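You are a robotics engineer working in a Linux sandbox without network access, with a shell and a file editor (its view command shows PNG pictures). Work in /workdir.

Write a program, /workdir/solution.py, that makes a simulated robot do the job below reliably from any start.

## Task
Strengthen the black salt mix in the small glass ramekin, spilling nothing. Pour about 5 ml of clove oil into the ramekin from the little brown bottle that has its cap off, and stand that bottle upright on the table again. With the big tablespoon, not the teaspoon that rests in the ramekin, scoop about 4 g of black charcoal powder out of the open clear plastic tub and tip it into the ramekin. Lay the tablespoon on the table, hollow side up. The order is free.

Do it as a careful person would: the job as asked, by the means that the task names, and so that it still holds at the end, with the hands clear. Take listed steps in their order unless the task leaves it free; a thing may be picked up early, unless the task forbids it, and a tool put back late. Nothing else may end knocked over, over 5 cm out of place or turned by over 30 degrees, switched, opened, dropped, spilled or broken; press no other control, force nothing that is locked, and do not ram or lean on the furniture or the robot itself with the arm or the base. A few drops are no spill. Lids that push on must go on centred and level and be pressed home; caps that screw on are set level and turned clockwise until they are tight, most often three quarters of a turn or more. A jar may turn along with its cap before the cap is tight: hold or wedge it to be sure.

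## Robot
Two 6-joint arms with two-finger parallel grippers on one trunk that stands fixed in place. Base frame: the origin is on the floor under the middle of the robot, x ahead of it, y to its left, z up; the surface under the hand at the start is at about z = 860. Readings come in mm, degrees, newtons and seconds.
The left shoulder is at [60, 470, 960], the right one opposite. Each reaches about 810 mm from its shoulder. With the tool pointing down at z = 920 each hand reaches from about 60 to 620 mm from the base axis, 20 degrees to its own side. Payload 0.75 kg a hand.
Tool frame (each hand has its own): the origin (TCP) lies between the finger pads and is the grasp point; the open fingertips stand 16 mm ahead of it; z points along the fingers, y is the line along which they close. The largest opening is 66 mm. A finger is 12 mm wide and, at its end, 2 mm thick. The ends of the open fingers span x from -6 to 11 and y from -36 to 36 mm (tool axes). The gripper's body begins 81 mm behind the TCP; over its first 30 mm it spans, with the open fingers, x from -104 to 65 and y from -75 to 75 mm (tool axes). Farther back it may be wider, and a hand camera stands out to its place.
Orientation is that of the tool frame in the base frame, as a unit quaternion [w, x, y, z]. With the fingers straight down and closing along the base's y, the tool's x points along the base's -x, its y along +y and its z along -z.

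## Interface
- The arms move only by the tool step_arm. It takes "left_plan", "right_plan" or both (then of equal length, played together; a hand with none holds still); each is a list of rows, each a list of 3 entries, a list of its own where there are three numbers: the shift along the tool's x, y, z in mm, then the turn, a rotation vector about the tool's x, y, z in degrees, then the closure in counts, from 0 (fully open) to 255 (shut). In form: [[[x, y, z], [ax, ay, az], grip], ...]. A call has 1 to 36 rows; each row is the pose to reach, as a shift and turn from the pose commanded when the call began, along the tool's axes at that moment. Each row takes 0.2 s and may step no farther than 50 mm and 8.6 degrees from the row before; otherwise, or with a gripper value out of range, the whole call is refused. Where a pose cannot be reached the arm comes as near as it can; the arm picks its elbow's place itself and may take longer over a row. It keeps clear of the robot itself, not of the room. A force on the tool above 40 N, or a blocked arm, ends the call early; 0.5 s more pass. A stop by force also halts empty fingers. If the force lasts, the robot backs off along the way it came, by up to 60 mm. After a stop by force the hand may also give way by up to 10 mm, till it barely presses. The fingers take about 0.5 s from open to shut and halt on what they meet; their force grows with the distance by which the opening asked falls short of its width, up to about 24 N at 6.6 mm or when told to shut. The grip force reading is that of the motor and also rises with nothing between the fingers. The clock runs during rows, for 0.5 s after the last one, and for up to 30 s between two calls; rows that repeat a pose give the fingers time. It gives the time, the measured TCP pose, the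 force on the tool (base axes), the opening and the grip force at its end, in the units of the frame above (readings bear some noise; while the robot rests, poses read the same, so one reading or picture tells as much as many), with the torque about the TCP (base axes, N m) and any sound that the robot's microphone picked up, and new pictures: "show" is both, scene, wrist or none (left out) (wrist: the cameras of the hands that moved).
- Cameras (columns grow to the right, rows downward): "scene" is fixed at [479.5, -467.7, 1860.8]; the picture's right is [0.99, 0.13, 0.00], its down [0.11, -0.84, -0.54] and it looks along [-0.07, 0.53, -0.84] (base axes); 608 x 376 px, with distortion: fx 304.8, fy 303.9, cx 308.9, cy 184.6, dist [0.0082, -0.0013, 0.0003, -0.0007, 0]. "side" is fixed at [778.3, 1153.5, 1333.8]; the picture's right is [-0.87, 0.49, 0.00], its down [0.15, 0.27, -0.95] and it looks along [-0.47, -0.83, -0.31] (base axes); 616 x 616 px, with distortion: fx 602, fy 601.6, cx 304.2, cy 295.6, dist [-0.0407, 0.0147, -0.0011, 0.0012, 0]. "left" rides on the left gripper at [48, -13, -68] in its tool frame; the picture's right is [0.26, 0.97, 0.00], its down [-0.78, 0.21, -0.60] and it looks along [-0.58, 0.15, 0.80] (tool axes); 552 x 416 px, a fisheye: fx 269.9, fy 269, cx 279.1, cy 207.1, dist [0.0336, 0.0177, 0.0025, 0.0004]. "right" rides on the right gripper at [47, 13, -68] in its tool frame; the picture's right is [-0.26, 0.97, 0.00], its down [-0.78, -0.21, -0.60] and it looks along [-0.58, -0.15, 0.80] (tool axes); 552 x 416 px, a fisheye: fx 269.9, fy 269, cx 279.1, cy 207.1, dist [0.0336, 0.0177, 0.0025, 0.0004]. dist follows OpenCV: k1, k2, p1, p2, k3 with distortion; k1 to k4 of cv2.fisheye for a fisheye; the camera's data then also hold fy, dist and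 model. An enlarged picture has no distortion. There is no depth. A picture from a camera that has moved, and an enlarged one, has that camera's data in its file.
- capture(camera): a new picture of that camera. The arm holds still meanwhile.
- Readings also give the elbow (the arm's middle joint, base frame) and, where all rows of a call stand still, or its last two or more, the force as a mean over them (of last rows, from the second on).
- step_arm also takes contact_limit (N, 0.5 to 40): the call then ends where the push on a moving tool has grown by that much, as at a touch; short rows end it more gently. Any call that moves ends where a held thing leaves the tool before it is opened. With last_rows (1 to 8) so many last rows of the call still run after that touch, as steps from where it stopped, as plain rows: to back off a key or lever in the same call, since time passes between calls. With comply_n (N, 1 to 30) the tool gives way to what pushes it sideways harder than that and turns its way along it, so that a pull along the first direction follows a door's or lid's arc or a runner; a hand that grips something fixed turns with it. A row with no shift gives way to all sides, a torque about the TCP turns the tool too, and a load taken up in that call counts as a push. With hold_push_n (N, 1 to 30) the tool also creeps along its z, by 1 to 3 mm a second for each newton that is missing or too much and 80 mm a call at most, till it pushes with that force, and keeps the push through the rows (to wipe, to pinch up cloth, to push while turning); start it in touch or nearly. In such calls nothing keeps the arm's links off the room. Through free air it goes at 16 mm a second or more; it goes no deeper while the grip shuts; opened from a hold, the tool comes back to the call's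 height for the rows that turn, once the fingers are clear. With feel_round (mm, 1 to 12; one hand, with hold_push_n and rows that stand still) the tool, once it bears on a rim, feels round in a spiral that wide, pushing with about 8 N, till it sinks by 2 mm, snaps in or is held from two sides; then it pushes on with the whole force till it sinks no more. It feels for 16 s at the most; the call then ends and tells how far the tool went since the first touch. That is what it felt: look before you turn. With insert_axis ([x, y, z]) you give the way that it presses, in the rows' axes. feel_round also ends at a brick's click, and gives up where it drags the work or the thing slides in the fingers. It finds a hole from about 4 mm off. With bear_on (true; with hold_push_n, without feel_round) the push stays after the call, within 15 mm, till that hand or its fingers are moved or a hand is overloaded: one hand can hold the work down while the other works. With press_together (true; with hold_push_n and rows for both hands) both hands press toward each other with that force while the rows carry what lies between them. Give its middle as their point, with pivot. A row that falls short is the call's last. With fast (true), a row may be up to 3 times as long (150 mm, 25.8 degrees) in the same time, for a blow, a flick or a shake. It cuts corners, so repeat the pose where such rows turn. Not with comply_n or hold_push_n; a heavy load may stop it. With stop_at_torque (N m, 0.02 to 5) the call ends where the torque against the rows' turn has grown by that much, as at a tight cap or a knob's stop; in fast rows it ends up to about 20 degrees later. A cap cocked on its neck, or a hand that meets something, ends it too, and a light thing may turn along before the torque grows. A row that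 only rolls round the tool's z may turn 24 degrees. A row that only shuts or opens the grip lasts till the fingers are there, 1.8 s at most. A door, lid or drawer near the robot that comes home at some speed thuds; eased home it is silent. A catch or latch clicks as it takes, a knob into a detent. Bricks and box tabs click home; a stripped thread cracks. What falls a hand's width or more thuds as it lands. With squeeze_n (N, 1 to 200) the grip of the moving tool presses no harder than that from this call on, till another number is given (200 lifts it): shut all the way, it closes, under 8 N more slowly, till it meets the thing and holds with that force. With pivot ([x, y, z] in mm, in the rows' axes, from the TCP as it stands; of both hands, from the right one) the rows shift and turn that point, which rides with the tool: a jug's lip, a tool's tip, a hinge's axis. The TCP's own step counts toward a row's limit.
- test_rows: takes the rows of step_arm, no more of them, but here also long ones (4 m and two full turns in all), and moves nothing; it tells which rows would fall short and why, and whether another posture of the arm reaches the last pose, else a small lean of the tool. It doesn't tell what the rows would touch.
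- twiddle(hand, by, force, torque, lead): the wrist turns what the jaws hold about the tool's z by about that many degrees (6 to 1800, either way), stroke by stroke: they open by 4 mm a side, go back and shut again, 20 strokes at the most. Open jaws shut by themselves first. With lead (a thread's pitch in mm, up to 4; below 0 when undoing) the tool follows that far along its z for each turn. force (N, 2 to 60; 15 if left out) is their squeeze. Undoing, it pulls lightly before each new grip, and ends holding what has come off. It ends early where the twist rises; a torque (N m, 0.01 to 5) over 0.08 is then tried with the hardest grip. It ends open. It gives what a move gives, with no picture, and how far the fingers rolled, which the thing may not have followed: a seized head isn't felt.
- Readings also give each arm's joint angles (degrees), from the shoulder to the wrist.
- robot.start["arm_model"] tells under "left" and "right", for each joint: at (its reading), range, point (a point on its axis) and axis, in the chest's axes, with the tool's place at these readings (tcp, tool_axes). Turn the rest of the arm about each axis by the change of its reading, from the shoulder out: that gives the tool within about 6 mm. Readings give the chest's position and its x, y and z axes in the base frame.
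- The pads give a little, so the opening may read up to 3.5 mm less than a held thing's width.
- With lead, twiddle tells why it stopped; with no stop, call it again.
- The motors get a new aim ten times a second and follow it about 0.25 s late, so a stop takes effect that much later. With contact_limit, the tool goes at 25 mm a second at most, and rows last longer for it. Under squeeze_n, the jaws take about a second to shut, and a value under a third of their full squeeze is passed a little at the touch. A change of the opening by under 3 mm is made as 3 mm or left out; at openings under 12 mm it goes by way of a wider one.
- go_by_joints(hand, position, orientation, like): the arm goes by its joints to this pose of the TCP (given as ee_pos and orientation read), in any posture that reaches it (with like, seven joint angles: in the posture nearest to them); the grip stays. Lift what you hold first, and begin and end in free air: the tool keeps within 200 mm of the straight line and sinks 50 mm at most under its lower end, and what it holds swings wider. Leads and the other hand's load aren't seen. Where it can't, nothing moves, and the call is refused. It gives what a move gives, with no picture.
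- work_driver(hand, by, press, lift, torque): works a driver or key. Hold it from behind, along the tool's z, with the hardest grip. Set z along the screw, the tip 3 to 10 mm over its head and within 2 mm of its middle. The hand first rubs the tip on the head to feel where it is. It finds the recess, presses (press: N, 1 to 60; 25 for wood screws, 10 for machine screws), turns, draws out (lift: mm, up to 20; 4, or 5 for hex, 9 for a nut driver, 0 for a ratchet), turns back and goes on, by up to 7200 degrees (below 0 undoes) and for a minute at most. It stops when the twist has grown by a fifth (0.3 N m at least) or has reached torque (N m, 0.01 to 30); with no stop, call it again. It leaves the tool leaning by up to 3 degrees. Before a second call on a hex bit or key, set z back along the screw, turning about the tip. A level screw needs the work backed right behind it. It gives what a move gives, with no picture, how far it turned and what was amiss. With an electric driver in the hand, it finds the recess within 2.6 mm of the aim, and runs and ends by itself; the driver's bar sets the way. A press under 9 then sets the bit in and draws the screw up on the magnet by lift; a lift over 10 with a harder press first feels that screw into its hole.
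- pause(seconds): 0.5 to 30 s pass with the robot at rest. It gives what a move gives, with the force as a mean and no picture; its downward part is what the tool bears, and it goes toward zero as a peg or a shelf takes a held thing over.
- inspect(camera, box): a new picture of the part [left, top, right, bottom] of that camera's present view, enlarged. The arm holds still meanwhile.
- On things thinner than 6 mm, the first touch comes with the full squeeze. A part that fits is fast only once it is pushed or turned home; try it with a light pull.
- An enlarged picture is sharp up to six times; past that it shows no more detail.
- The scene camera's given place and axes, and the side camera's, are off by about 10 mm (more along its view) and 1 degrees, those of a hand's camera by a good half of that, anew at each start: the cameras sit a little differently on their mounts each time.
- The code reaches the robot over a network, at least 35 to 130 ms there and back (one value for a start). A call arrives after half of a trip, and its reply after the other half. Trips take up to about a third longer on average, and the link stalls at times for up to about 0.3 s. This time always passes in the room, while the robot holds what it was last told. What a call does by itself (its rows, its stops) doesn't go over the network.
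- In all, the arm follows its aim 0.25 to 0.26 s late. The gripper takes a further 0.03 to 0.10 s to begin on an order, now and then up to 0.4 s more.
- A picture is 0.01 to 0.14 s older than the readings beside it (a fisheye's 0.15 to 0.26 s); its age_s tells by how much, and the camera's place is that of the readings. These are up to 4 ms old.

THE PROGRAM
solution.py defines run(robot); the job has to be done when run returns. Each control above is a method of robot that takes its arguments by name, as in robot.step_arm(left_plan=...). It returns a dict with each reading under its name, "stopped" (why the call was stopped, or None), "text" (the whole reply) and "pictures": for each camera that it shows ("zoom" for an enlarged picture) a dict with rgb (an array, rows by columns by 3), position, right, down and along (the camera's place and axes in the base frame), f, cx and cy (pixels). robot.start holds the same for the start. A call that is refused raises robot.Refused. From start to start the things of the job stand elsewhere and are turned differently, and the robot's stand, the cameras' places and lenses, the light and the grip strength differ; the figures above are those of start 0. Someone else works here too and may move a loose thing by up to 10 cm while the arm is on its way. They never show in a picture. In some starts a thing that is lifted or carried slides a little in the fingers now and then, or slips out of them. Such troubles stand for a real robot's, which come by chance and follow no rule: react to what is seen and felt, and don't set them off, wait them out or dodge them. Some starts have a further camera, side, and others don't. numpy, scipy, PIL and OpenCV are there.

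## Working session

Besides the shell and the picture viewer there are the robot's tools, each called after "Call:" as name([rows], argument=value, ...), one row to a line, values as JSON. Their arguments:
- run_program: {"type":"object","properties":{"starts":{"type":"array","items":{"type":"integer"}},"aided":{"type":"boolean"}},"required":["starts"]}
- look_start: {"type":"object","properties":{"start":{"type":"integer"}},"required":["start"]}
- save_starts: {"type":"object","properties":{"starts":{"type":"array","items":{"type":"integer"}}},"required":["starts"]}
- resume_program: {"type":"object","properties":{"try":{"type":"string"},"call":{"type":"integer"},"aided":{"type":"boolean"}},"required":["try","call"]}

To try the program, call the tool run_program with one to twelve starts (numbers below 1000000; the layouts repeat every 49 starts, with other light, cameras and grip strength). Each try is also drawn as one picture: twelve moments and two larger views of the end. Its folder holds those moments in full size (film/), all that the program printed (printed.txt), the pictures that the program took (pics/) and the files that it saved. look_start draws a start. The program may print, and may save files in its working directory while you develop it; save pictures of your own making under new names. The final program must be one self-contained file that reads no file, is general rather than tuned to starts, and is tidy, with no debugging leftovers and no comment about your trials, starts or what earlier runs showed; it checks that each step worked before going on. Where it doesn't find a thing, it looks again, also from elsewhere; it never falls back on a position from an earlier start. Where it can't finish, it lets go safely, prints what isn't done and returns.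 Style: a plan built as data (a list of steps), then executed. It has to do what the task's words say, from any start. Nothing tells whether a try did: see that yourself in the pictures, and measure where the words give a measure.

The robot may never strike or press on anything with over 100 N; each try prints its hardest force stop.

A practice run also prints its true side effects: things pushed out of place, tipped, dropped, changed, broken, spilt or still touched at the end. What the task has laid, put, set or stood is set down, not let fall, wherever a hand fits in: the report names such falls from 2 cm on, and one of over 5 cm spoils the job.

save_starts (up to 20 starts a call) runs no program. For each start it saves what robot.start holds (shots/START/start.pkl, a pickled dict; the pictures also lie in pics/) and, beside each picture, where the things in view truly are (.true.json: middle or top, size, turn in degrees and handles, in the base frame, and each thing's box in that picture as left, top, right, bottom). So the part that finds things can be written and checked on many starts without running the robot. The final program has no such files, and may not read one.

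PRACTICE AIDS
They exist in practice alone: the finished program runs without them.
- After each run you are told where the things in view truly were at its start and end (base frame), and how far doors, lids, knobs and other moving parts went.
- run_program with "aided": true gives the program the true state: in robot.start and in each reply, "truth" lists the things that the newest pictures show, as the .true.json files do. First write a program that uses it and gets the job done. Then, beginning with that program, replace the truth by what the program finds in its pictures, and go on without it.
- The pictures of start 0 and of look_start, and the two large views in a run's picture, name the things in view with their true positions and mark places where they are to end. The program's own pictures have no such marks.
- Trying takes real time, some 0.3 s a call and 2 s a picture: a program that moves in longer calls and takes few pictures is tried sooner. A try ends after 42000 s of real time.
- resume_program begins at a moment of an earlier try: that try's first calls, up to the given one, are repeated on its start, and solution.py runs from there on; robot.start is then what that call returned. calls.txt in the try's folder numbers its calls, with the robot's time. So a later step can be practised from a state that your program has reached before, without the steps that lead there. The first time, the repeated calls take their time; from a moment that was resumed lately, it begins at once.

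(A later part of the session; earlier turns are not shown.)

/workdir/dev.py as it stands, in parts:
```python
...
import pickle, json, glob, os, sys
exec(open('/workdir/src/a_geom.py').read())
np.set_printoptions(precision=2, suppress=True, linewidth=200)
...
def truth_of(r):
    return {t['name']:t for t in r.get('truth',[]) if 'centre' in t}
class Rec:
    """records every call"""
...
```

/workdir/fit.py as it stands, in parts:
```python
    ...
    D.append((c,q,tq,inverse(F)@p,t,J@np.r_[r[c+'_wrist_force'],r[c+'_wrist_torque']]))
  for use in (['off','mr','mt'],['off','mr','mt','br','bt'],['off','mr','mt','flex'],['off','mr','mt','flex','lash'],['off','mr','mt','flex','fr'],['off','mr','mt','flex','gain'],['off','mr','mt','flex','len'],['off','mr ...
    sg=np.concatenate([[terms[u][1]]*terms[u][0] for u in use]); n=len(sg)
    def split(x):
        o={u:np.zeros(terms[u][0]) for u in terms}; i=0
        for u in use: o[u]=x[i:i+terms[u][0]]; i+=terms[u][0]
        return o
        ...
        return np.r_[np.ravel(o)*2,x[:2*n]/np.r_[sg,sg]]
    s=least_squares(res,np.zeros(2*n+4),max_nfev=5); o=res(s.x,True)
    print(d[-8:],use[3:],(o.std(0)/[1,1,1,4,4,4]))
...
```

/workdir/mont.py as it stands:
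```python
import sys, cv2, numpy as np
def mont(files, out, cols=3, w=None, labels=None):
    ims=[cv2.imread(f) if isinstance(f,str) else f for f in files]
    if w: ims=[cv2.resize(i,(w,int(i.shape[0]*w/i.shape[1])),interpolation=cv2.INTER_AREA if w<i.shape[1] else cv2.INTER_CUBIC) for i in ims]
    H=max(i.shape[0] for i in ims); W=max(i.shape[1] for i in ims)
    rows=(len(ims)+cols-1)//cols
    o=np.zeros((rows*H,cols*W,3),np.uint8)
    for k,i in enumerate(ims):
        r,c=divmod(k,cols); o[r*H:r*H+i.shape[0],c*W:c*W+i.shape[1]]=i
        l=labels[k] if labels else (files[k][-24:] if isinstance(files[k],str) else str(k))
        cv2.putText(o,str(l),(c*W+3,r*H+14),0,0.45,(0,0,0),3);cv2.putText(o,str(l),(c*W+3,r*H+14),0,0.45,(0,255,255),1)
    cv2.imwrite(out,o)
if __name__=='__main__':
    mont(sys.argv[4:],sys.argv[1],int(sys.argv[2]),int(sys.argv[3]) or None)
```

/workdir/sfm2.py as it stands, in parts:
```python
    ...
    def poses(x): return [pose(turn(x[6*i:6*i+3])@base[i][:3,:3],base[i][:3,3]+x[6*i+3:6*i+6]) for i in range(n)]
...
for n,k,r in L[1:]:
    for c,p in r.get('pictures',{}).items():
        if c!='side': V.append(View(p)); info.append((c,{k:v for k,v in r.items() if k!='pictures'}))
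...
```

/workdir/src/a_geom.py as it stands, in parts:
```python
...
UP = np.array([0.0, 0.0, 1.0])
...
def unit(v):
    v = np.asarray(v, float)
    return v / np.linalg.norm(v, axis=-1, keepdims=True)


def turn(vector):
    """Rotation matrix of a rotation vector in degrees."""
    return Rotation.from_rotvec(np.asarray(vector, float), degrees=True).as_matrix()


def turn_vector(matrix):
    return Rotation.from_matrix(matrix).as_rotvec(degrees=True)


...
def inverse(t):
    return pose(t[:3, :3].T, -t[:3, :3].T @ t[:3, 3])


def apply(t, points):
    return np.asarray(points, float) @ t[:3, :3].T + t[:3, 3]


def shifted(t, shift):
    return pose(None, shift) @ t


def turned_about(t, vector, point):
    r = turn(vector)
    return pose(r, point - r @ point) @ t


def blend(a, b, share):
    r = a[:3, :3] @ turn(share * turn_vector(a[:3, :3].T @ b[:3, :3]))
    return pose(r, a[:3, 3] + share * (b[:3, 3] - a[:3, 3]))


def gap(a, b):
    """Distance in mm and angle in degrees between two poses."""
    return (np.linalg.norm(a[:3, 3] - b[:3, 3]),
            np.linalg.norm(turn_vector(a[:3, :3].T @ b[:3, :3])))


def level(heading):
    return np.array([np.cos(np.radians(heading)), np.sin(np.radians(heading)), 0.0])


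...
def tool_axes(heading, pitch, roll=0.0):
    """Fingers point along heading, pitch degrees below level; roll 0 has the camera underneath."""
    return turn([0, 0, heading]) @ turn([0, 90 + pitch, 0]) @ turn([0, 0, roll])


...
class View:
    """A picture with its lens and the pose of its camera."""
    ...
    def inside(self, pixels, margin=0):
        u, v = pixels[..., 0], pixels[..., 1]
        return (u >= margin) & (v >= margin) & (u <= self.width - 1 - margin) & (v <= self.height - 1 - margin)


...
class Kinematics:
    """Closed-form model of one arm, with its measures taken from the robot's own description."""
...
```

```bash
cd /workdir && cat > src/b_arm.py <<'E'


# ---------------------------------------------------------------- arms

TABLE = 860.0


class Trouble(Exception):
    """A step did not work."""


class Stopped(Trouble):
    """The robot ended a move early."""


class Arm:
    """Moves one arm through true poses, allowing for its joints' offsets, sag and friction."""

    def __init__(self, robot, side):
        self.robot, self.side = robot, side
        self.kin = Kinematics(robot.start, side)
        self.outward = np.sign(self.kin.shoulder[1])
        self.offsets = np.zeros(7)
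        self.base = np.eye(4)
        self.mount = np.eye(4)
        self.reply = robot.start
        self.sense = np.zeros(7)
        self.learnt = {-1: np.zeros(7), 1: np.zeros(7)}
        self.command = self.kin.forward(self.joints - self.droop(self.joints, self.sense))
        self.grip = 0

    def reading(self, name):
        return np.array(self.reply[f"{self.side}_{name}"], float)

    @property
    def joints(self):
        return self.reading("joint angles")

    @property
    def pose(self):
        return self.correction(self.joints) @ self.read_pose()

    def read_pose(self):
        return pose(Rotation.from_quat(np.roll(self.reading("orientation"), -1)).as_matrix(), self.reading("ee_pos"))

    def forward(self, joints):
        return self.base @ self.kin.forward(joints + self.offsets)

    def correction(self, joints):
        return self.forward(joints) @ inverse(self.kin.forward(joints))

    def solve(self, target):
        """Joint readings that put the tool at a true pose, and the room left to limits and singular postures."""
        q = self.kin.solve(inverse(self.base) @ target)[0] - self.offsets
        room = np.delete(np.minimum(q - self.kin.limits[:, 0], self.kin.limits[:, 1] - q), 2).min()
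        return q, min(room - 2, q[3] - 24, q[5] - 10)

    def droop(self, q, sense):
        """By how much each joint rests off its command after moving in the given sense."""
        kin, t = self.kin, self.kin.forward(q)
        out = level(q[0] * kin.signs[0])
        wrist = t[:3, 3] - kin.hand * t[:3, 2] - kin.shoulder
        elbow = kin.upper * np.cos(np.radians(q[1] - kin.lean))
        fore = unit(wrist - elbow * out + kin.upper * np.sin(np.radians(q[1] - kin.lean)) * UP)
        hand = np.cross(UP, 0.88 * t[:3, 2] - 0.09 * t[:3, 0])
        hand_out = hand @ np.cross(UP, out)
        load_shoulder = 0.00917 * elbow + 0.0125 * wrist @ out + hand_out
        load_elbow = 0.0125 * (wrist @ out - elbow) + hand_out
        hinge = np.cross(fore, t[:3, 2])
        sag = np.array([0, 0.2 + 0.16 * load_shoulder, 0, 0.085 * load_elbow, 0.48 * hand @ fore * kin.signs[4],
                        0.38 * hand @ hinge / (np.linalg.norm(hinge) + 1e-6), 0])
        friction = np.array([0.17, 0.48 + 0.088 * abs(load_shoulder), 0, 0.45, 0.23, 0.26, 0.28])
        return sag - sense * friction + np.where(sense > 0, self.learnt[1], self.learnt[-1])

    def line(self, targets, step, degrees, since=None):
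        """Joint readings along straight stretches through the target poses."""
        rows, a = [], self.pose if since is None else since
        for b in targets:
            far, angle = gap(a, b)
            count = int(max(far / step, angle / degrees, 1) + 0.9)
            for i in range(count):
                q, room = self.solve(blend(a, b, (i + 1) / count))
                if room < -1.5:
                    raise Trouble(f"the {self.side} arm cannot reach a pose on its way")
                rows.append(q)
            a = b
        return rows

    def play(self, rows, **options):
        """Run through joint readings, one a row, leading each joint by its sag and friction."""
        aims, rest, sense, previous = [], self.joints, self.sense.copy(), self.command
        travelled = np.zeros(7)
        for q in rows:
            moving = np.abs(q - rest) > np.where(np.sign(q - rest) == sense, 0.0, 0.09)
            travelled = np.where(moving & (np.sign(q - rest) != sense), 0, travelled) + moving * np.abs(q - rest)
            sense = np.where(moving, np.sign(q - rest), sense)
            rest = np.where(moving, q, rest)
            lead = np.clip(rest - self.droop(rest, sense), self.kin.limits[:, 0], self.kin.limits[:, 1])
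            aim = self.kin.forward(lead)
            far, angle = gap(previous, aim)
            count = int(max(far / 45, angle / 8.3)) + 1
            aims += [blend(previous, aim, (i + 1) / count) for i in range(count)]
            previous = aim
        self.send(aims, **options)
        self.sense = sense
        miss = np.clip(self.joints - rest, -0.5, 0.5)
        for way in (-1, 1):
            learn = (sense == way) & (travelled > 0.05)
            self.learnt[way] = np.clip(self.learnt[way] + 0.5 * miss * learn, -0.8, 0.8)

    def send(self, aims, **options):
        for first in range(0, len(aims), 36):
            part, back = aims[first:first + 36], inverse(self.command)
            plan = [[(back @ t)[:3, 3].tolist(), turn_vector((back @ t)[:3, :3]).tolist(), int(self.grip)] for t in part]
            self.reply = self.robot.step_arm(**{self.side + "_plan": plan}, **options)
            self.command = part[-1]
            if self.reply["stopped"]:
                self.sense = np.zeros(7)
                self.command = self.kin.forward(self.joints - self.droop(self.joints, self.sense))
                raise Stopped(f"the {self.side} arm stopped: {self.reply['stopped']}")

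    def move(self, *targets, step=25.0, degrees=7.0, **options):
        self.play(self.line(targets, step, degrees), **options)

    def settle(self, target, within=1.0, point=(0, 0, 0), tries=4):
        """Correct until a point that rides with the tool is where the target pose puts it."""
        for _ in range(tries):
            if np.linalg.norm(apply(self.pose, point) - apply(target, point)) < within:
                break
            self.play([self.solve(target)[0]] * 2)

    def swing(self, goal, since=None, step=40.0, degrees=7.5):
        """Joint readings along a straight line in joint space."""
        since = self.joints if since is None else since
        probes = [self.kin.forward(since + (goal - since) * s) for s in np.linspace(0, 1, 9)]
        far, angle = np.max([gap(a, b) for a, b in zip(probes, probes[1:])], 0) * 8
        count = int(max(far / step, angle / degrees, np.abs(goal - since).max() / 10)) + 1
        return [since + (goal - since) * (i + 1) / count for i in range(count)]

    def open_to(self, width, **options):
        self.grip = int(np.clip(round(255 * (1 - width / 66.0)), 0, 255))
        self.send([self.command] * 3, **options)

    def view(self, picture):
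        """A picture of this hand's camera, placed where the camera truly is."""
        view = View(picture)
        view.arm, view.joints, view.read = self, self.joints, view.pose
        view.pose = self.correction(view.joints) @ view.read @ self.mount
        return view

    def look(self):
        return self.view(self.robot.capture(camera=self.side)["pictures"][self.side])


class FixedCamera:
    """The scene camera, with the same ways of looking as a hand's."""

    def __init__(self, robot, name):
        self.robot, self.side = robot, name
        self.mount = np.eye(4)

    def correction(self, joints):
        return np.eye(4)

    def view(self, picture):
        view = View(picture)
        view.arm, view.joints, view.read = self, None, view.pose
        view.pose = view.read @ self.mount
        return view

    def look(self):
        return self.view(self.robot.capture(camera=self.side)["pictures"][self.side])
E
cat > src/c_calib.py <<'E'


# ---------------------------------------------------------------- self-calibration on the table's grain

GRAIN_CELL = 1.5
GRAIN_GRID = np.stack(np.meshgrid(np.arange(200, 830, GRAIN_CELL), np.arange(-560, 560, GRAIN_CELL), [TABLE],
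                                  indexing="ij"), -1)[:, :, 0]


def blur(image, sigma):
    return cv2.GaussianBlur(image, (0, 0), sigma)


def sample(image, pixels):
    """The image's values at pixel places of any shape."""
    flat = np.asarray(pixels, np.float32).reshape(-1, 2)
    padded = np.concatenate([flat, np.zeros((-len(flat) % 512, 2), np.float32)]).reshape(-1, 512, 2)
    out = cv2.remap(image, padded, None, cv2.INTER_LINEAR, borderMode=cv2.BORDER_REPLICATE)
    return out.reshape(-1, *image.shape[2:])[:len(flat)].reshape(*np.shape(pixels)[:-1], *image.shape[2:])


def grain(view):
    """The wood's grain in a view, laid flat on the table, and where it shows."""
    pixels = view.pixels(GRAIN_GRID)
    flat = sample(view.rgb.astype(np.float32), pixels)
    away = GRAIN_GRID - view.pose[:3, 3]
    coarse = (away ** 2).sum(-1) / np.abs(away[..., 2]) / view.focal[0]
    wood = (flat[..., 0] > 0.6 * np.percentile(view.rgb[..., 0], 85)) & (flat[..., 0] - flat[..., 2] > 25)
    wood &= view.inside(pixels, 2) & (coarse < 3.2)
    wood = cv2.erode(wood.astype(np.uint8), np.ones((5, 5))).astype(np.float32)
    shade = (flat[..., 1] + flat[..., 2]) * wood
    fine = (blur(shade, 0.7) / (blur(wood, 0.7) + 1e-3) - blur(shade, 4) / (blur(wood, 4) + 1e-3)) * wood
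    return fine / np.sqrt(blur(fine * fine, 8) / (blur(wood, 8) + 1e-3) + 4), wood


def match_grain(first, second, search, half=16):
    """Pairs of table points at which two flattened views show the same grain."""
    covers = [cv2.blur(mask, (2 * half, 2 * half))[half:-half:half, half:-half:half] for _, mask in (first, second)]
    places = half * (1 + np.argwhere((covers[0] > 0.85) & (covers[1] > 0.7)))
    padded, found = np.pad(second[0], search), []
    for i, j in places[::1 + len(places) // 120]:
        score = cv2.matchTemplate(padded[i - half:i + half + 2 * search, j - half:j + half + 2 * search],
                                  first[0][i - half:i + half, j - half:j + half], cv2.TM_CCORR_NORMED)
        _, best, _, (x, y) = cv2.minMaxLoc(score)
        if best < 0.55 or min(x, y) == 0 or max(x, y) == 2 * search:
            continue
        c = score[y - 1:y + 2, x - 1:x + 2].astype(float)
        cross = (c[2, 2] + c[0, 0] - c[2, 0] - c[0, 2]) / 4
        curve = np.array([[c[2, 1] + c[0, 1] - 2 * best, cross], [cross, c[1, 2] + c[1, 0] - 2 * best]])
        fine = np.clip(np.linalg.pinv(-curve) @ [c[2, 1] - c[0, 1], c[1, 2] - c[1, 0]] / 2, -1, 1)
        found.append([i, j, i + y - search + fine[0], j + x - search + fine[1]])
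    if len(found) < 12:
        return None
    found = np.array(found) - 0.5
    _, agree = cv2.findHomography(found[:, :2], found[:, 2:], cv2.RANSAC, 2.0 if search > 8 else 1.0)
    if agree is None or agree.sum() < 12 or agree.mean() < 0.3:
        return None
    found = found[agree[:, 0] > 0]
    return [GRAIN_GRID[0, 0] + GRAIN_CELL * np.pad(part, ((0, 0), (0, 1))) for part in (found[:, :2], found[:, 2:])]


class Calibration:
    """Finds the joints' offsets and the cameras' true mounts that make all views agree on the table's grain."""

    ARM_SPREAD = [0.8, 1, 1, 3, 2, 2] + [1.5] * 3 + [5] * 3 + [0.15] * 2 + [0.7] * 3
    FIXED_SPREAD = [1.5] * 3 + [12] * 3

    def __init__(self, arms, fixed):
        self.arms, self.fixed = arms, fixed
        self.spread = np.array(self.ARM_SPREAD * len(arms) + self.FIXED_SPREAD)
        self.values = np.zeros(len(self.spread))

    def install(self, values, views):
        parts = np.split(values, len(self.ARM_SPREAD) * np.arange(1, len(self.arms) + 1))
        for arm, p in zip(self.arms, parts):
            arm.offsets = np.insert(p[:6], 2, 0.0)
            arm.mount = pose(turn(p[6:9]), p[9:12])
            arm.base = turned_about(pose(None, p[14:17]), [p[12], p[13], 0], arm.kin.shoulder)
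        self.fixed.mount = pose(turn(parts[-1][:3]), parts[-1][3:])
        for view in views:
            view.pose = view.arm.correction(view.joints) @ view.read @ view.arm.mount

    def misses(self, values, views, links):
        def landing(view, rays):
            rays = rays @ view.pose[:3, :3].T
            return view.pose[:2, 3] + rays[:, :2] * (TABLE - view.pose[2, 3]) / rays[:, 2:]

        self.install(values, views)
        return np.concatenate([landing(a, p) - landing(b, q) for a, b, p, q in links]).ravel()

    def fit(self, views):
        """Returns the median miss in mm and the views that could be tied to others."""
        for search, soft in ((40, 4.0), (16, 1.5), (5, 0.7)):
            self.install(self.values, views)
            grains = [grain(view) for view in views]
            masks = np.array([mask[::6, ::6].ravel() for _, mask in grains])
            overlap = masks @ masks.T * (1 - np.eye(len(views)))
            links = []
            for i, j in sorted({tuple(sorted((i, j))) for i in range(len(views)) for j in np.argsort(-overlap[i])[:9]}):
                points = match_grain(grains[i], grains[j], search)
                if points is not None:
                    links.append((views[i], views[j], apply(inverse(views[i].pose), points[0]),
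                                  apply(inverse(views[j].pose), points[1])))
            if not links:
                raise Trouble("the cameras do not agree on the table")
            for scale in (8, 3, 1, 1, 1):
                miss = self.misses(self.values, views, links)
                slopes = np.stack([(self.misses(self.values + 1e-3 * e, views, links) - miss) * 1e3
                                   for e in np.eye(len(self.values))], 1)
                weight = 1 / (1 + (np.repeat(np.hypot(miss[::2], miss[1::2]), 2) / (soft * scale)) ** 2)
                normal = slopes.T @ (slopes * weight[:, None]) + np.diag(4 / self.spread ** 2)
                self.values -= np.linalg.solve(normal, slopes.T @ (miss * weight) + 4 * self.values / self.spread ** 2)
        miss = self.misses(self.values, views, links)
        return np.median(np.hypot(miss[::2], miss[1::2])), [v for v in views if any(v in link[:2] for link in links)]


def enlarge(view, point, radius):
    """A new, enlarged picture of what lies within the radius of a point, by a camera that has not moved since."""
    ring = np.linspace(0, 2 * np.pi, 12)
    towards = unit(point - view.pose[:3, 3])
    across = unit(np.cross(towards, view.pose[:3, 1]))
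    pixels = view.pixels(point + radius * (np.outer(np.cos(ring), across) + np.outer(np.sin(ring), np.cross(towards, across))))
    low = np.clip(np.floor(pixels.min(0)), 0, [view.width - 30, view.height - 30])
    high = np.clip(np.ceil(pixels.max(0)), low + 30, [view.width, view.height])
    reply = view.arm.robot.inspect(camera=view.arm.side, box=[int(v) for v in (*low, *high)])
    return view.arm.view(reply["pictures"]["zoom"])


SURVEY = [  # x, y towards the arm's own side, height over the table, heading towards the middle, pitch, roll
    (330, 350, 290, 0, 97, 0),
    (400, 190, 280, 15, 95, 0),
    (370, 30, 260, 20, 84, 0),
    (390, 90, 190, -25, 72, 0),
    (470, 110, 200, 100, 68, 15),
    (520, 290, 210, 115, 76, 0),
    (440, 190, 190, 35, 48, 125),
    (420, 210, 190, 35, 58, -130),
]


def survey_pose(arm, x, y, height, heading, pitch, roll):
    return pose(tool_axes(-arm.outward * heading, pitch, -arm.outward * roll), [x, arm.outward * y, TABLE + height])
E
cat > build.sh <<'E'
cd /workdir; cat src/[a-z]_*.py > lib.py
E
sed -i "s#exec(open('/workdir/src/a_geom.py').read())#from lib import *#" dev.py
cat >> dev.py <<'E'
def setup(robot):
    arms=[Arm(robot,s) for s in('right','left')]; sc=FixedCamera(robot,'scene'); cal=Calibration(arms,sc)
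    park=lambda a:a.play(a.swing(a.solve(survey_pose(a,270,470,280,0,90,0))[0]))
    for a in arms: park(a)
    key='/workdir/cal/%d_%d.pkl'%tuple(robot.start['pictures']['scene']['position'][:2]*10)
    if os.path.exists(key):
        cal.values=pickle.load(open(key,'rb')); cal.install(cal.values,[]); return arms+[sc]
    import time
    v0=sc.look(); views=[enlarge(v0,np.array([470,y,TABLE]),190) for y in(-170,170)]
    for a in arms:
        for s in SURVEY:
            t=survey_pose(a,*s); q,room=a.solve(t); a.play(a.swing(q)+[q]); views.append(a.look()); print(room,a.pose[:3,3]-t[:3,3],a.joints-q)
        park(a)
    t=time.time(); m,u=cal.fit(views); print('cal',m,len(u),time.time()-t,cal.values)
    os.makedirs('/workdir/cal',exist_ok=True); pickle.dump(cal.values,open('cal.pkl','wb')); open('calkey','w').write(key)
    try: pickle.dump(cal.values,open(key,'wb'))
    except Exception as e: print(e)
    return arms+[sc]
def goto(a,t):
    q,room=a.solve(t); assert room>-1,(room,q); a.play(a.swing(q))
def save(v,name):
    cv2.imwrite(name+'.png',v.rgb[...,::-1]); d={k:x for k,x in v.__dict__.items() if k!='arm'}; pickle.dump(d,open(name+'.view','wb')); return v
def loadv(f):
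    v=View.__new__(View); v.__dict__.update(pickle.load(open(f,'rb'))); return v
def cam_in_tool(a):
    s=a.robot.start; return inverse(read_pose(s,a.side))@View(s['pictures'][a.side]).pose@a.mount
E
sh build.sh
cat > solution.py <<'E'
import sys; sys.path.insert(0,'/workdir')
from dev import *
def run(robot):
    robot=Rec(robot); sys.stdout=open('out.txt','w',1)
    R,L,sc=setup(robot); tr=truth_of(robot.start)
    S=np.array(tr['tablespoon']['centre']); B=np.array(tr['clove oil bottle']['centre']); T=np.array(tr['charcoal tub']['centre']); K=np.array(tr['glass ramekin']['centre'])
    v0=sc.look()
    for n,p,r in(('S',S,90),('B',B,35),('T',T,60),('K',K,60)): save(enlarge(v0,p,r),'sc_'+n)
    yaw=tr['tablespoon']['yaw']
    def peek(a,p,h,pitch,back,z,name,r):
        t=pose(tool_axes(h,pitch),np.r_[(p-back*level(h))[:2],z]); up=shifted(t,[0,0,max(0,1060-z)])
        goto(a,up); a.move(t); print(name,a.pose[:3,3]-t[:3,3]); a.settle(t); print(a.pose[:3,3]-t[:3,3])
        v=save(a.look(),name); save(enlarge(v,p,r),name+'z'); return v,up
    v,up=peek(R,S,yaw+90,110,20,1030,'Stop',80)
    for k in(-1,1): save(enlarge(v,S+k*55*level(yaw),40),'Stop%d'%k)
    for k in(-1,0,1):
        v,up=peek(R,S+k*65*level(yaw),yaw+90,52,110,895,'Sside%d'%k,35)
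        R.move(up)
    for w in(40,20,0):
        R.open_to(w); print(w,R.reading('width')); save(R.look(),'grip%d'%w)
    R.open_to(66)
    v,up=peek(R,T,50,50,120,900,'Tside',55); R.move(up)
    v,up=peek(R,T,50,100,0,1020,'Ttop',55); R.move(up)
    goto(R,survey_pose(R,270,470,280,0,90,0))
    v,up=peek(L,B,-30,50,60,895,'Bside',36); L.move(up)
    v,up=peek(L,B,-90,50,60,895,'Bside2',36); L.move(up)
    v,up=peek(L,B,10,50,60,895,'Bside3',36); L.move(up)
    v,up=peek(L,B,-30,115,0,960,'Btop',20); L.move(up)
    v,up=peek(L,K,-10,50,110,895,'Kside',60); L.move(up)
    v,up=peek(L,K,-30,95,0,1000,'Ktop',60); L.move(up)
E
```

```text
(no output)
```

Call:
run_program(starts=[14], aided=true)

```text
start 14: the program crashed; ended at 85 s after 44 calls; force stops 0; side effects: none; picture: runs/006_start14/film.png
truly, at the start (base frame, mm): clove oil bottle middle [455.0, 245.0, 890.0], turned -93.0 degrees; glass ramekin middle [500.0, 93.0, 879.0], turned -90.0 degrees; oak table top [712.0, -236.0, 860.0], turned -89.0 degrees; tablespoon middle [559.0, -223.0, 869.0], turned -118.0 degrees; charcoal tub middle [441.0, -61.0, 902.0], turned 178.0 degrees; teaspoon middle [512.0, 129.0, 897.0], turned -106.0 degrees
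truly, at the end (base frame, mm): clove oil bottle middle [455.0, 245.0, 890.0], turned -93.0 degrees; glass ramekin middle [500.0, 93.0, 879.0], turned -90.0 degrees; oak table top [712.0, -236.0, 860.0], turned -89.0 degrees; tablespoon middle [559.0, -223.0, 869.0], turned -118.0 degrees; charcoal tub middle [441.0, -61.0, 902.0], turned 178.0 degrees
truly, parts that move: cauldron handle turns from 0 (shut) to 207 (open) degrees: -0 at the start, -0 to -0 on the way, -0 at the end
Traceback (most recent call last):
  File "solution.py", line 14, in run
    v,up=peek(R,S,yaw+90,110,20,1030,'Stop',80)
         ~~~~^^^^^^^^^^^^^^^^^^^^^^^^^^^^^^^^^^
  File "solution.py", line 12, in peek
    goto(a,up); a.move(t); print(name,a.pose[:3,3]-t[:3,3]); a.settle(t); print(a.pose[:3,3]-t[:3,3])
    ~~~~^^^^^^
  File "/workdir/dev.py", line 75, in goto
    q,room=a.solve(t); assert room>-1,(room,q); a.play(a.swing(q))
                              ^^^^^^^
AssertionError: (np.float64(-13.031005849532129), array([ 22.55,  52.85,   0.  ,  10.97,  17.87, 128.58,  62.84]))
```

```bash
cd /workdir && d=$(ls -d runs/* | tail -1); cat $d/out.txt; ls cal; cd $d; python3 /workdir/mont.py /workdir/v/a.jpg 3 0 Stopz.png Stop1.png Stop-1.png Sside1z.png Sside0z.png Sside-1z.png Bsidez.png Bside2z.png Bside3z.png Btopz.png Tsidez.png Ttopz.png
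```

```text
11.313401942044763 [ 0.6  2.5 -0.7] [ 0.5   0.23  0.   -0.1  -0.26 -0.19  0.65]
1.5767770860034034 [ 0.9 -0.9 -1.7] [-0.08  0.24  0.    0.02 -0.27  0.18  0.13]
-12.777946901938751 [-11.4 -19.5 -17.1] [-0.15 -4.15  0.    8.68  0.17 -4.51  0.31]
28.985027143049706 [-0.9 -0.2 -2.7] [ 0.01  0.09  0.    0.29  0.14 -0.01 -0.63]
17.37047972280724 [ 3.4 -0.9 -1.4] [-0.3   0.52  0.   -0.67 -0.06  0.09 -0.22]
16.366038133859135 [ 1.  -1.6 -0.4] [-0.14  0.14  0.   -0.24 -0.31  0.17 -0.05]
25.70639864018201 [ 0.1 -0.8 -1.4] [-0.04  0.1   0.   -0.03  0.03  0.19 -0.06]
39.63816126677368 [0.3 0.5 0.1] [ 0.09  0.04  0.   -0.01 -0.13 -0.14  0.05]
11.33214970491926 [-0.2 -1.4 -2.9] [ 0.44  0.14  0.    0.47 -0.26 -0.37  0.38]
1.6415575339006523 [ 0.   1.3 -1.8] [-0.06 -0.3   0.    0.9  -0.16 -0.26  0.26]
-12.781999234124742 [ -8.6  17.7 -25.8] [-0.24 -2.16  0.    6.58 -0.13 -3.51 -0.18]
29.032380542233668 [-0.1  0.1 -3. ] [ 0.02  0.33  0.    0.    0.04  0.13 -0.33]
17.445268756173547 [ 4.1 -0.7 -2.4] [-0.18  0.75  0.   -0.85  0.04 -0.07  0.1 ]
16.393845700555076 [-0.7  3.1 -0.2] [-0.22 -0.44  0.    0.61 -0.31 -0.11 -0.32]
25.688213729149368 [ 1.2 -0.6 -0.3] [-0.02  0.3   0.   -0.35 -0.1   0.21  0.19]
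39.61904369389631 [ 0.4 -0.1  1.3] [ 0.01  0.14  0.   -0.43 -0.04  0.48  0.59]
cal 1.083173622538436 18 9.399588108062744 [ 0.19 -0.32  0.25  1.44 -1.08 -1.78 -0.56 -0.17  0.63 -3.07 -4.9  -9.82  0.1   0.15  0.01 -1.78 -0.55  1.24  1.21 -1.63 -4.02  2.81 -2.64 -0.08 -0.08  0.17 -5.84  4.75 15.24  0.65 -0.58 -0.02  1.72
 -2.34 -0.31 -0.74 -1.46  8.18 -3.62 -0.67]
9256_249.pkl[ WARN:0@0.009] global loadsave.cpp:275 findDecoder imread_('Stopz.png'): can't open/read file: check file path/integrity
[ WARN:0@0.009] global loadsave.cpp:275 findDecoder imread_('Stop1.png'): can't open/read file: check file path/integrity
[ WARN:0@0.009] global loadsave.cpp:275 findDecoder imread_('Stop-1.png'): can't open/read file: check file path/integrity
[ WARN:0@0.009] global loadsave.cpp:275 findDecoder imread_('Sside1z.png'): can't open/read file: check file path/integrity
[ WARN:0@0.009] global loadsave.cpp:275 findDecoder imread_('Sside0z.png'): can't open/read file: check file path/integrity
[ WARN:0@0.009] global loadsave.cpp:275 findDecoder imread_('Sside-1z.png'): can't open/read file: check file path/integrity
[ WARN:0@0.009] global loadsave.cpp:275 findDecoder imread_('Bsidez.png'): can't open/read file: check file path/integrity
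[ WARN:0@0.009] global loadsave.cpp:275 findDecoder imread_('Bside2z.png'): can't open/read file: check file path/integrity
[ WARN:0@0.009] global loadsave.cpp:275 findDecoder imread_('Bside3z.png'): can't open/read file: check file path/integrity
[ WARN:0@0.009] global loadsave.cpp:275 findDecoder imread_('Btopz.png'): can't open/read file: check file path/integrity
[ WARN:0@0.009] global loadsave.cpp:275 findDecoder imread_('Tsidez.png'): can't open/read file: check file path/integrity
[ WARN:0@0.009] global loadsave.cpp:275 findDecoder imread_('Ttopz.png'): can't open/read file: check file path/integrity
Traceback (most recent call last):
  File "/workdir/mont.py", line 14, in <module>
    mont(sys.argv[4:],sys.argv[1],int(sys.argv[2]),int(sys.argv[3]) or None)
    ~~~~^^^^^^^^^^^^^^^^^^^^^^^^^^^^^^^^^^^^^^^^^^^^^^^^^^^^^^^^^^^^^^^^^^^^
  File "/workdir/mont.py", line 5, in mont
    H=max(i.shape[0] for i in ims); W=max(i.shape[1] for i in ims)
  File "/workdir/mont.py", line 5, in <genexpr>
    H=max(i.shape[0] for i in ims); W=max(i.shape[1] for i in ims)
          ^^^^^^^
AttributeError: 'NoneType' object has no attribute 'shape'
```

View /workdir/v/a.jpg

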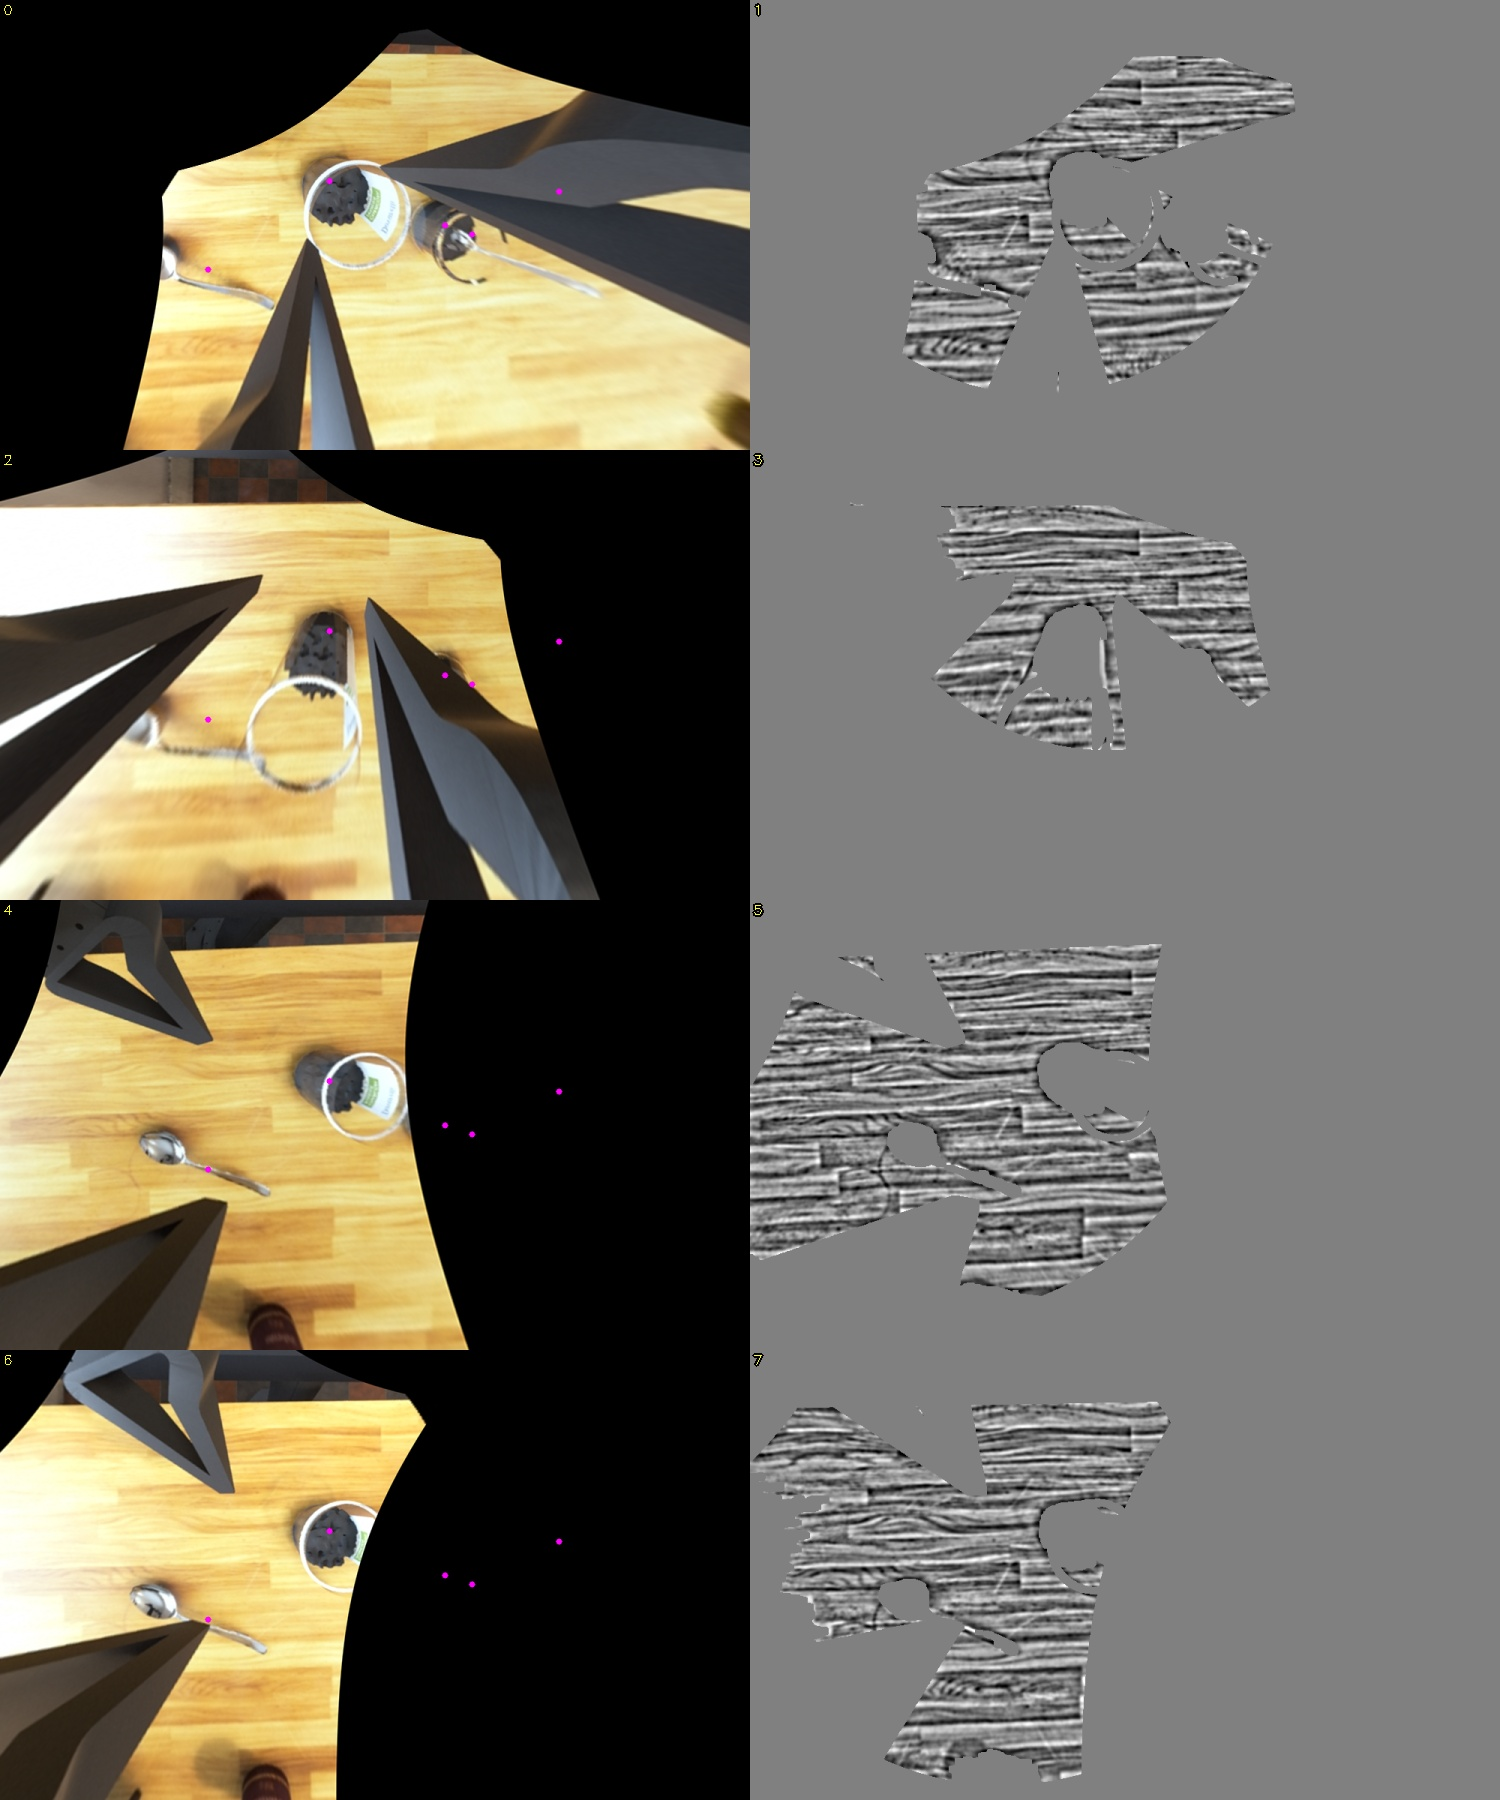

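```bash
cd /workdir && rm cal/*; export OMP_NUM_THREADS=1; cat > fit2.py <<'E'
src=open('fit.py').read()
src=src.replace(src[src.index("  for use in ("):src.index("\n    sg=np")],"  for use in (['off','mr','mt','br','bt'],):").replace('max_nfev=5','max_nfev=15,loss="soft_l1"')
exec(src)
for xx in (s.x[:n],s.x[n:2*n]): print('   ',' '.join(f'{u}{v}' for u,v in split(xx).items() if u in use and u!='sc'))
for d,r,c in zip(D,o,cnt):
    if np.abs(r).max()>1.8: print(d[0],c,d[1].round(),r.round(1),d[2][3:], d[3][:3,3])
print(np.median(np.abs(o),0))
E
python3 fit2.py runs/004_start14
```

```text
_start14 ['br', 'bt'] [3.14 3.28 1.51 0.19 0.21 0.31]
    off[-0.66  0.88 -0.02  4.64  0.32  1.33] mr[-0.33 -1.22  1.93] mt[-1.2   2.61  2.34] br[0.63 0.33] bt[ 0.46 -0.57 -0.76]
    off[ 0.34 -0.56 -0.08  1.75 -0.26 -0.84] mr[-0.65  0.19  0.53] mt[-1.35 -2.63 -1.91] br[-0.03 -0.36] bt[-0.2  -0.24  0.72]
right 7 [46. 34. 58.  3. 84. -0.] [-0.3  5.6  2.2  0.3  0.2  0.1] [-0.05  0.16  0.  ] [ 47.56  12.67 -68.11]
right 7 [63. 26. 71. -9. 82. 77.] [ 3.8 -3.5  1.2  0.  -0.6 -0.7] [ 0.22  0.04 -0.  ] [ 47.33  12.81 -68.43]
right 7 [ 53. -14. 116.  -6.  70.  42.] [ 5.3  0.9 -0.2  0.5 -0.2 -0.6] [0.14 0.17 0.  ] [ 47.68  12.88 -68.32]
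right 8 [38. -1. 95.  0. 89. 16.] [ 3.   3.  -0.3  0.3  0.  -0.3] [ 0.02  0.04 -0.  ] [ 47.83  12.99 -68.23]
right 9 [ 36.  32.  49.  -2. 104. -25.] [-2.4  7.1  1.1  0.3 -0.2  0. ] [-0. -0.  0.] [ 47.45  12.65 -68.19]
right 7 [ 36.  14.  87. -10.  96. -36.] [-2.8  6.  -1.1 -0.  -0.8 -1. ] [ 0.1  -0.18  0.  ] [ 47.47  13.15 -67.9 ]
right 12 [ 35.  19.  67.   3. 101.  28.] [ 1.8  1.8  0.1  0.2 -0.7  0.1] [-0.01 -0.03 -0.  ] [ 47.97  12.77 -68.4 ]
right 7 [ 39.  29.  62.  -6.  94. -65.] [-7.1  6.7  0.9 -0.1 -0.1 -0.6] [ 0.01 -0.05  0.  ] [ 47.02  12.65 -67.99]
right 12 [27. 21. 91. 71. 47. 48.] [ 0.8  1.9  1.2  2.5 -0.1  2.8] [-0.51 -0.05  0.05] [ 47.68  12.41 -67.65]
right 12 [ 21. -15. 120.  40.  42.  78.] [ 1.5 -1.2 -1.2  1.7  0.   1.9] [-0.3   0.34  0.04] [ 47.78  12.62 -68.18]
right 10 [ 40.  -1. 104.  -1.  45. 134.] [-0.4 -4.5 -1.7  0.1 -0.  -0.5] [0.08 0.42 0.04] [ 47.77  12.53 -68.22]
right 15 [42. 20. 72. 28. 69. 62.] [ 0.5 -0.2 -0.   0.4  0.8  1.9] [-0.31  0.28  0.04] [ 47.8   12.55 -67.91]
right 9 [ 41.  10. 105. -22.  15. 175.] [ 0.2 -3.6 -2.   0.5 -0.1 -1.4] [0.11 0.57 0.04] [ 47.46  12.81 -67.97]
right 13 [13. 19. 79. 52. 89. 50.] [-0.4  3.4 -0.1  0.4 -0.5  2.7] [-0.65 -0.08  0.04] [ 48.14  12.79 -67.45]
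right 8 [53. 18. 82. 20. 71. 82.] [ 0.7 -3.1 -1.7 -0.7 -0.4  0.3] [-0.19  0.13  0.02] [ 47.47  12.65 -68.34]
right 10 [42. 18. 74. 22. 66. 98.] [-1.  -3.3 -1.2 -0.1  0.3  0.2] [-0.22  0.29  0.02] [ 47.9   12.33 -67.74]
right 11 [19.  7. 86. 28. 74. 94.] [-2.  -1.2 -1.5  0.2 -0.4  1.2] [-0.32  0.15  0.01] [ 47.9   12.78 -68.43]
right 24 [ 36.  25.  53. -10.  75. 175.] [-7.3 -3.2 -0.9  0.  -0.1 -0.6] [0.16 0.32 0.02] [ 47.55  13.05 -67.9 ]
left 7 [-45.  29.  64.   1.  89. -81.] [-2.7 -8.  -1.9  0.5  1.1  0.6] [-0.1  -0.01  0.  ] [ 47.04 -12.72 -66.79]
left 7 [-51.  21.  76.   3.  71. -32.] [-4.4  0.9 -2.4  1.1  0.3  0.7] [-0.09  0.24 -0.01] [ 46.96 -12.6  -67.25]
left 7 [-50.   4. 100.   8.  75. -60.] [-5.5 -5.9  0.   0.7  1.1  0.3] [-0.19  0.07  0.  ] [ 47.06 -12.35 -67.39]
left 9 [-45.  27.  64.  -5. 102. -47.] [-0.8 -5.4 -0.4  0.9  0.7  1. ] [ 0.01 -0.15  0.01] [ 47.16 -12.69 -67.43]
left 7 [-26.  20.  74.   1.  93.  34.] [ 1.1  3.4  0.1  1.2 -0.5  0.4] [ 0.03 -0.02 -0.  ] [ 46.91 -12.61 -67.03]
left 13 [-33.  20.  70.   6.  99.  34.] [ 2.4  2.   0.5  0.9 -0.5 -0.2] [-0.05 -0.07  0.  ] [ 47.12 -12.28 -67.55]
left 8 [-42.  32.  57.  -3.  97. -31.] [-2.1 -1.8 -1.1  1.1  0.3  0.6] [-0.   -0.03  0.  ] [ 46.68 -12.11 -67.4 ]
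left 8 [-44.  -5. 110.   3.  71.   3.] [-2.   1.6  2.1  0.9 -0.   0.3] [-0.04  0.16  0.  ] [ 47.29 -12.36 -67.59]
left 16 [-28.  -5. 114.  22.  30. 124.] [ 1.4 -1.2  3.7 -0.1  0.7 -1.4] [-0.1   0.5   0.03] [ 47.62 -13.08 -66.95]
left 9 [-35.  14.  91.   5.  44. 132.] [ 5.5  1.1  2.  -0.6 -0.1 -0. ] [0.01 0.41 0.03] [ 47.96 -12.75 -67.31]
left 20 [-28.  -4. 107.   3.  35. 150.] [ 4.  -0.2  3.9 -0.3  0.1  0.2] [0.01 0.53 0.03] [ 48.   -12.81 -67.45]
left 10 [-27.   0. 101.  -8.  42. 175.] [ 5.9 -2.2  2.7  0.5  0.7  0.6] [0.1  0.45 0.02] [ 47.77 -12.83 -66.82]
left 7 [-46.  -7. 106.  32.  66.  28.] [-2.4  0.6  1.2  1.5  0.6 -1.2] [-0.37  0.24  0.05] [ 47.12 -12.4  -67.4 ]
left 7 [-67.  -9. 140.  81.  63.  -9.] [-7.7  0.5 -0.4  3.2  4.1 -2.6] [-0.56 -0.43  0.07] [ 47.35 -13.02 -66.98]
left 12 [-34.  13.  79.  18.  71.  66.] [ 2.1  2.6  0.5  0.9 -0.1 -0.8] [-0.18  0.27  0.03] [ 47.58 -12.3  -67.24]
left 7 [-39.  -3. 109.  38.  29.  66.] [-0.3  3.4  0.2  0.6  0.9 -1.9] [-0.18  0.49  0.06] [ 47.85 -12.42 -66.99]
left 8 [-32.  -4. 109.   9.  48.  88.] [ 3.6  3.9  2.5  0.4 -0.3  0. ] [-0.01  0.41  0.04] [ 47.54 -12.69 -66.61]
left 8 [-56.  14.  90.  64.  59.  60.] [-2.4 -2.4 -0.8  2.   2.  -3.5] [-0.61  0.03  0.04] [ 47.08 -12.56 -66.99]
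left 9 [-45.   5.  98.  25.  55.  64.] [ 2.2  2.5  1.9  0.3  0.2 -1.2] [-0.21  0.32  0.04] [ 47.85 -12.23 -67.18]
[1.96 2.08 1.08 0.5  0.34 0.63]
```

```bash
cd /workdir && export OMP_NUM_THREADS=1; sed -i 's/max_nfev=5/method="lm"/' fit.py; python3 fit.py runs/004_start14 > /tmp/a & python3 fit.py runs/004_start9 | grep -v '^  '; wait; cat /tmp/a
```

```text
4_start9 [] [0.36 0.38 0.33 0.1  0.09 0.14]
4_start9 ['br', 'bt'] [0.34 0.38 0.25 0.09 0.08 0.13]
4_start9 ['flex'] [0.37 0.36 0.3  0.1  0.09 0.14]
4_start9 ['flex', 'lash'] [0.37 0.37 0.3  0.09 0.09 0.14]
4_start9 ['flex', 'fr'] [0.37 0.34 0.31 0.09 0.09 0.13]
4_start9 ['flex', 'gain'] [0.37 0.36 0.3  0.09 0.08 0.12]
4_start9 ['flex', 'len'] [0.37 0.36 0.28 0.09 0.09 0.14]
4_start9 ['flex', 'br', 'bt'] [0.34 0.38 0.25 0.09 0.08 0.13]
4_start9 ['flex', 'sc'] [0.35 0.37 0.29 0.08 0.08 0.12]
4_start9 ['br', 'bt', 'flex', 'gain', 'len', 'lash', 'fr', 'sc'] [0.33 0.32 0.25 0.06 0.08 0.09]
_start14 [] [0.34 0.46 0.49 0.07 0.08 0.07]
_start14 ['br', 'bt'] [0.2  0.22 0.21 0.04 0.05 0.05]
_start14 ['flex'] [0.37 0.4  0.42 0.07 0.08 0.07]
   g [-0.74  0.2   0.56 -0.48]
    off[-1.09  0.27  0.76  4.96  1.49  2.75] mr[-0.24 -0.41  0.29] mt[-5.11  2.75 15.23] flex[ 0.01 -0.21  0.25 -0.12]
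    off[ 0.08 -0.12 -0.4   1.58 -1.06 -1.21] mr[-0.58  0.16  0.3 ] mt[-3.76 -4.8  -9.89] flex[-0.    0.12  0.07 -0.1 ]
_start14 ['flex', 'lash'] [0.37 0.39 0.43 0.07 0.07 0.07]
_start14 ['flex', 'fr'] [0.36 0.4  0.4  0.07 0.08 0.06]
_start14 ['flex', 'gain'] [0.3  0.36 0.41 0.06 0.08 0.07]
_start14 ['flex', 'len'] [0.33 0.32 0.4  0.05 0.07 0.06]
_start14 ['flex', 'br', 'bt'] [0.22 0.22 0.2  0.04 0.05 0.05]
_start14 ['flex', 'sc'] [0.28 0.35 0.41 0.06 0.08 0.06]
_start14 ['br', 'bt', 'flex', 'gain', 'len', 'lash', 'fr', 'sc'] [0.18 0.2  0.19 0.03 0.04 0.05]
   g [-0.97  0.45  0.72 -0.6 ]
    off[-0.64 -0.02 -0.13  4.17  1.75  2.95] mr[-0.35 -0.36  0.29] mt[-4.76  5.93 11.38] br[ 0.57 -0.11] bt[-0.04 -1.05 -0.45] flex[-0.06  0.07 -0.24 -0.27] gain[ 0.3   0.47 -0.01  0.02  0.07 -0.06] len[-0.05 -0.15  5.51] lash[-0.   -0.01  0.01  0.03] fr[ 0.01 -0.01 -0.   -0.    0.01 -0.01]
    off[ 0.06 -0.11 -0.15  1.43 -1.03 -1.37] mr[-0.59  0.15  0.22] mt[-3.88 -6.37 -7.58] br[ 0.27 -0.01] bt[ 0.04  1.05 -0.55] flex[-0.03  0.12  0.13 -0.11] gain[ 0.1   0.2  -0.06  0.02 -0.2   0.1 ] len[ 0.39  0.47 -2.23] lash[-0.01 -0.01 -0.02 -0.01] fr[-0.   -0.    0.01 -0.   -0.01  0.  ]
```

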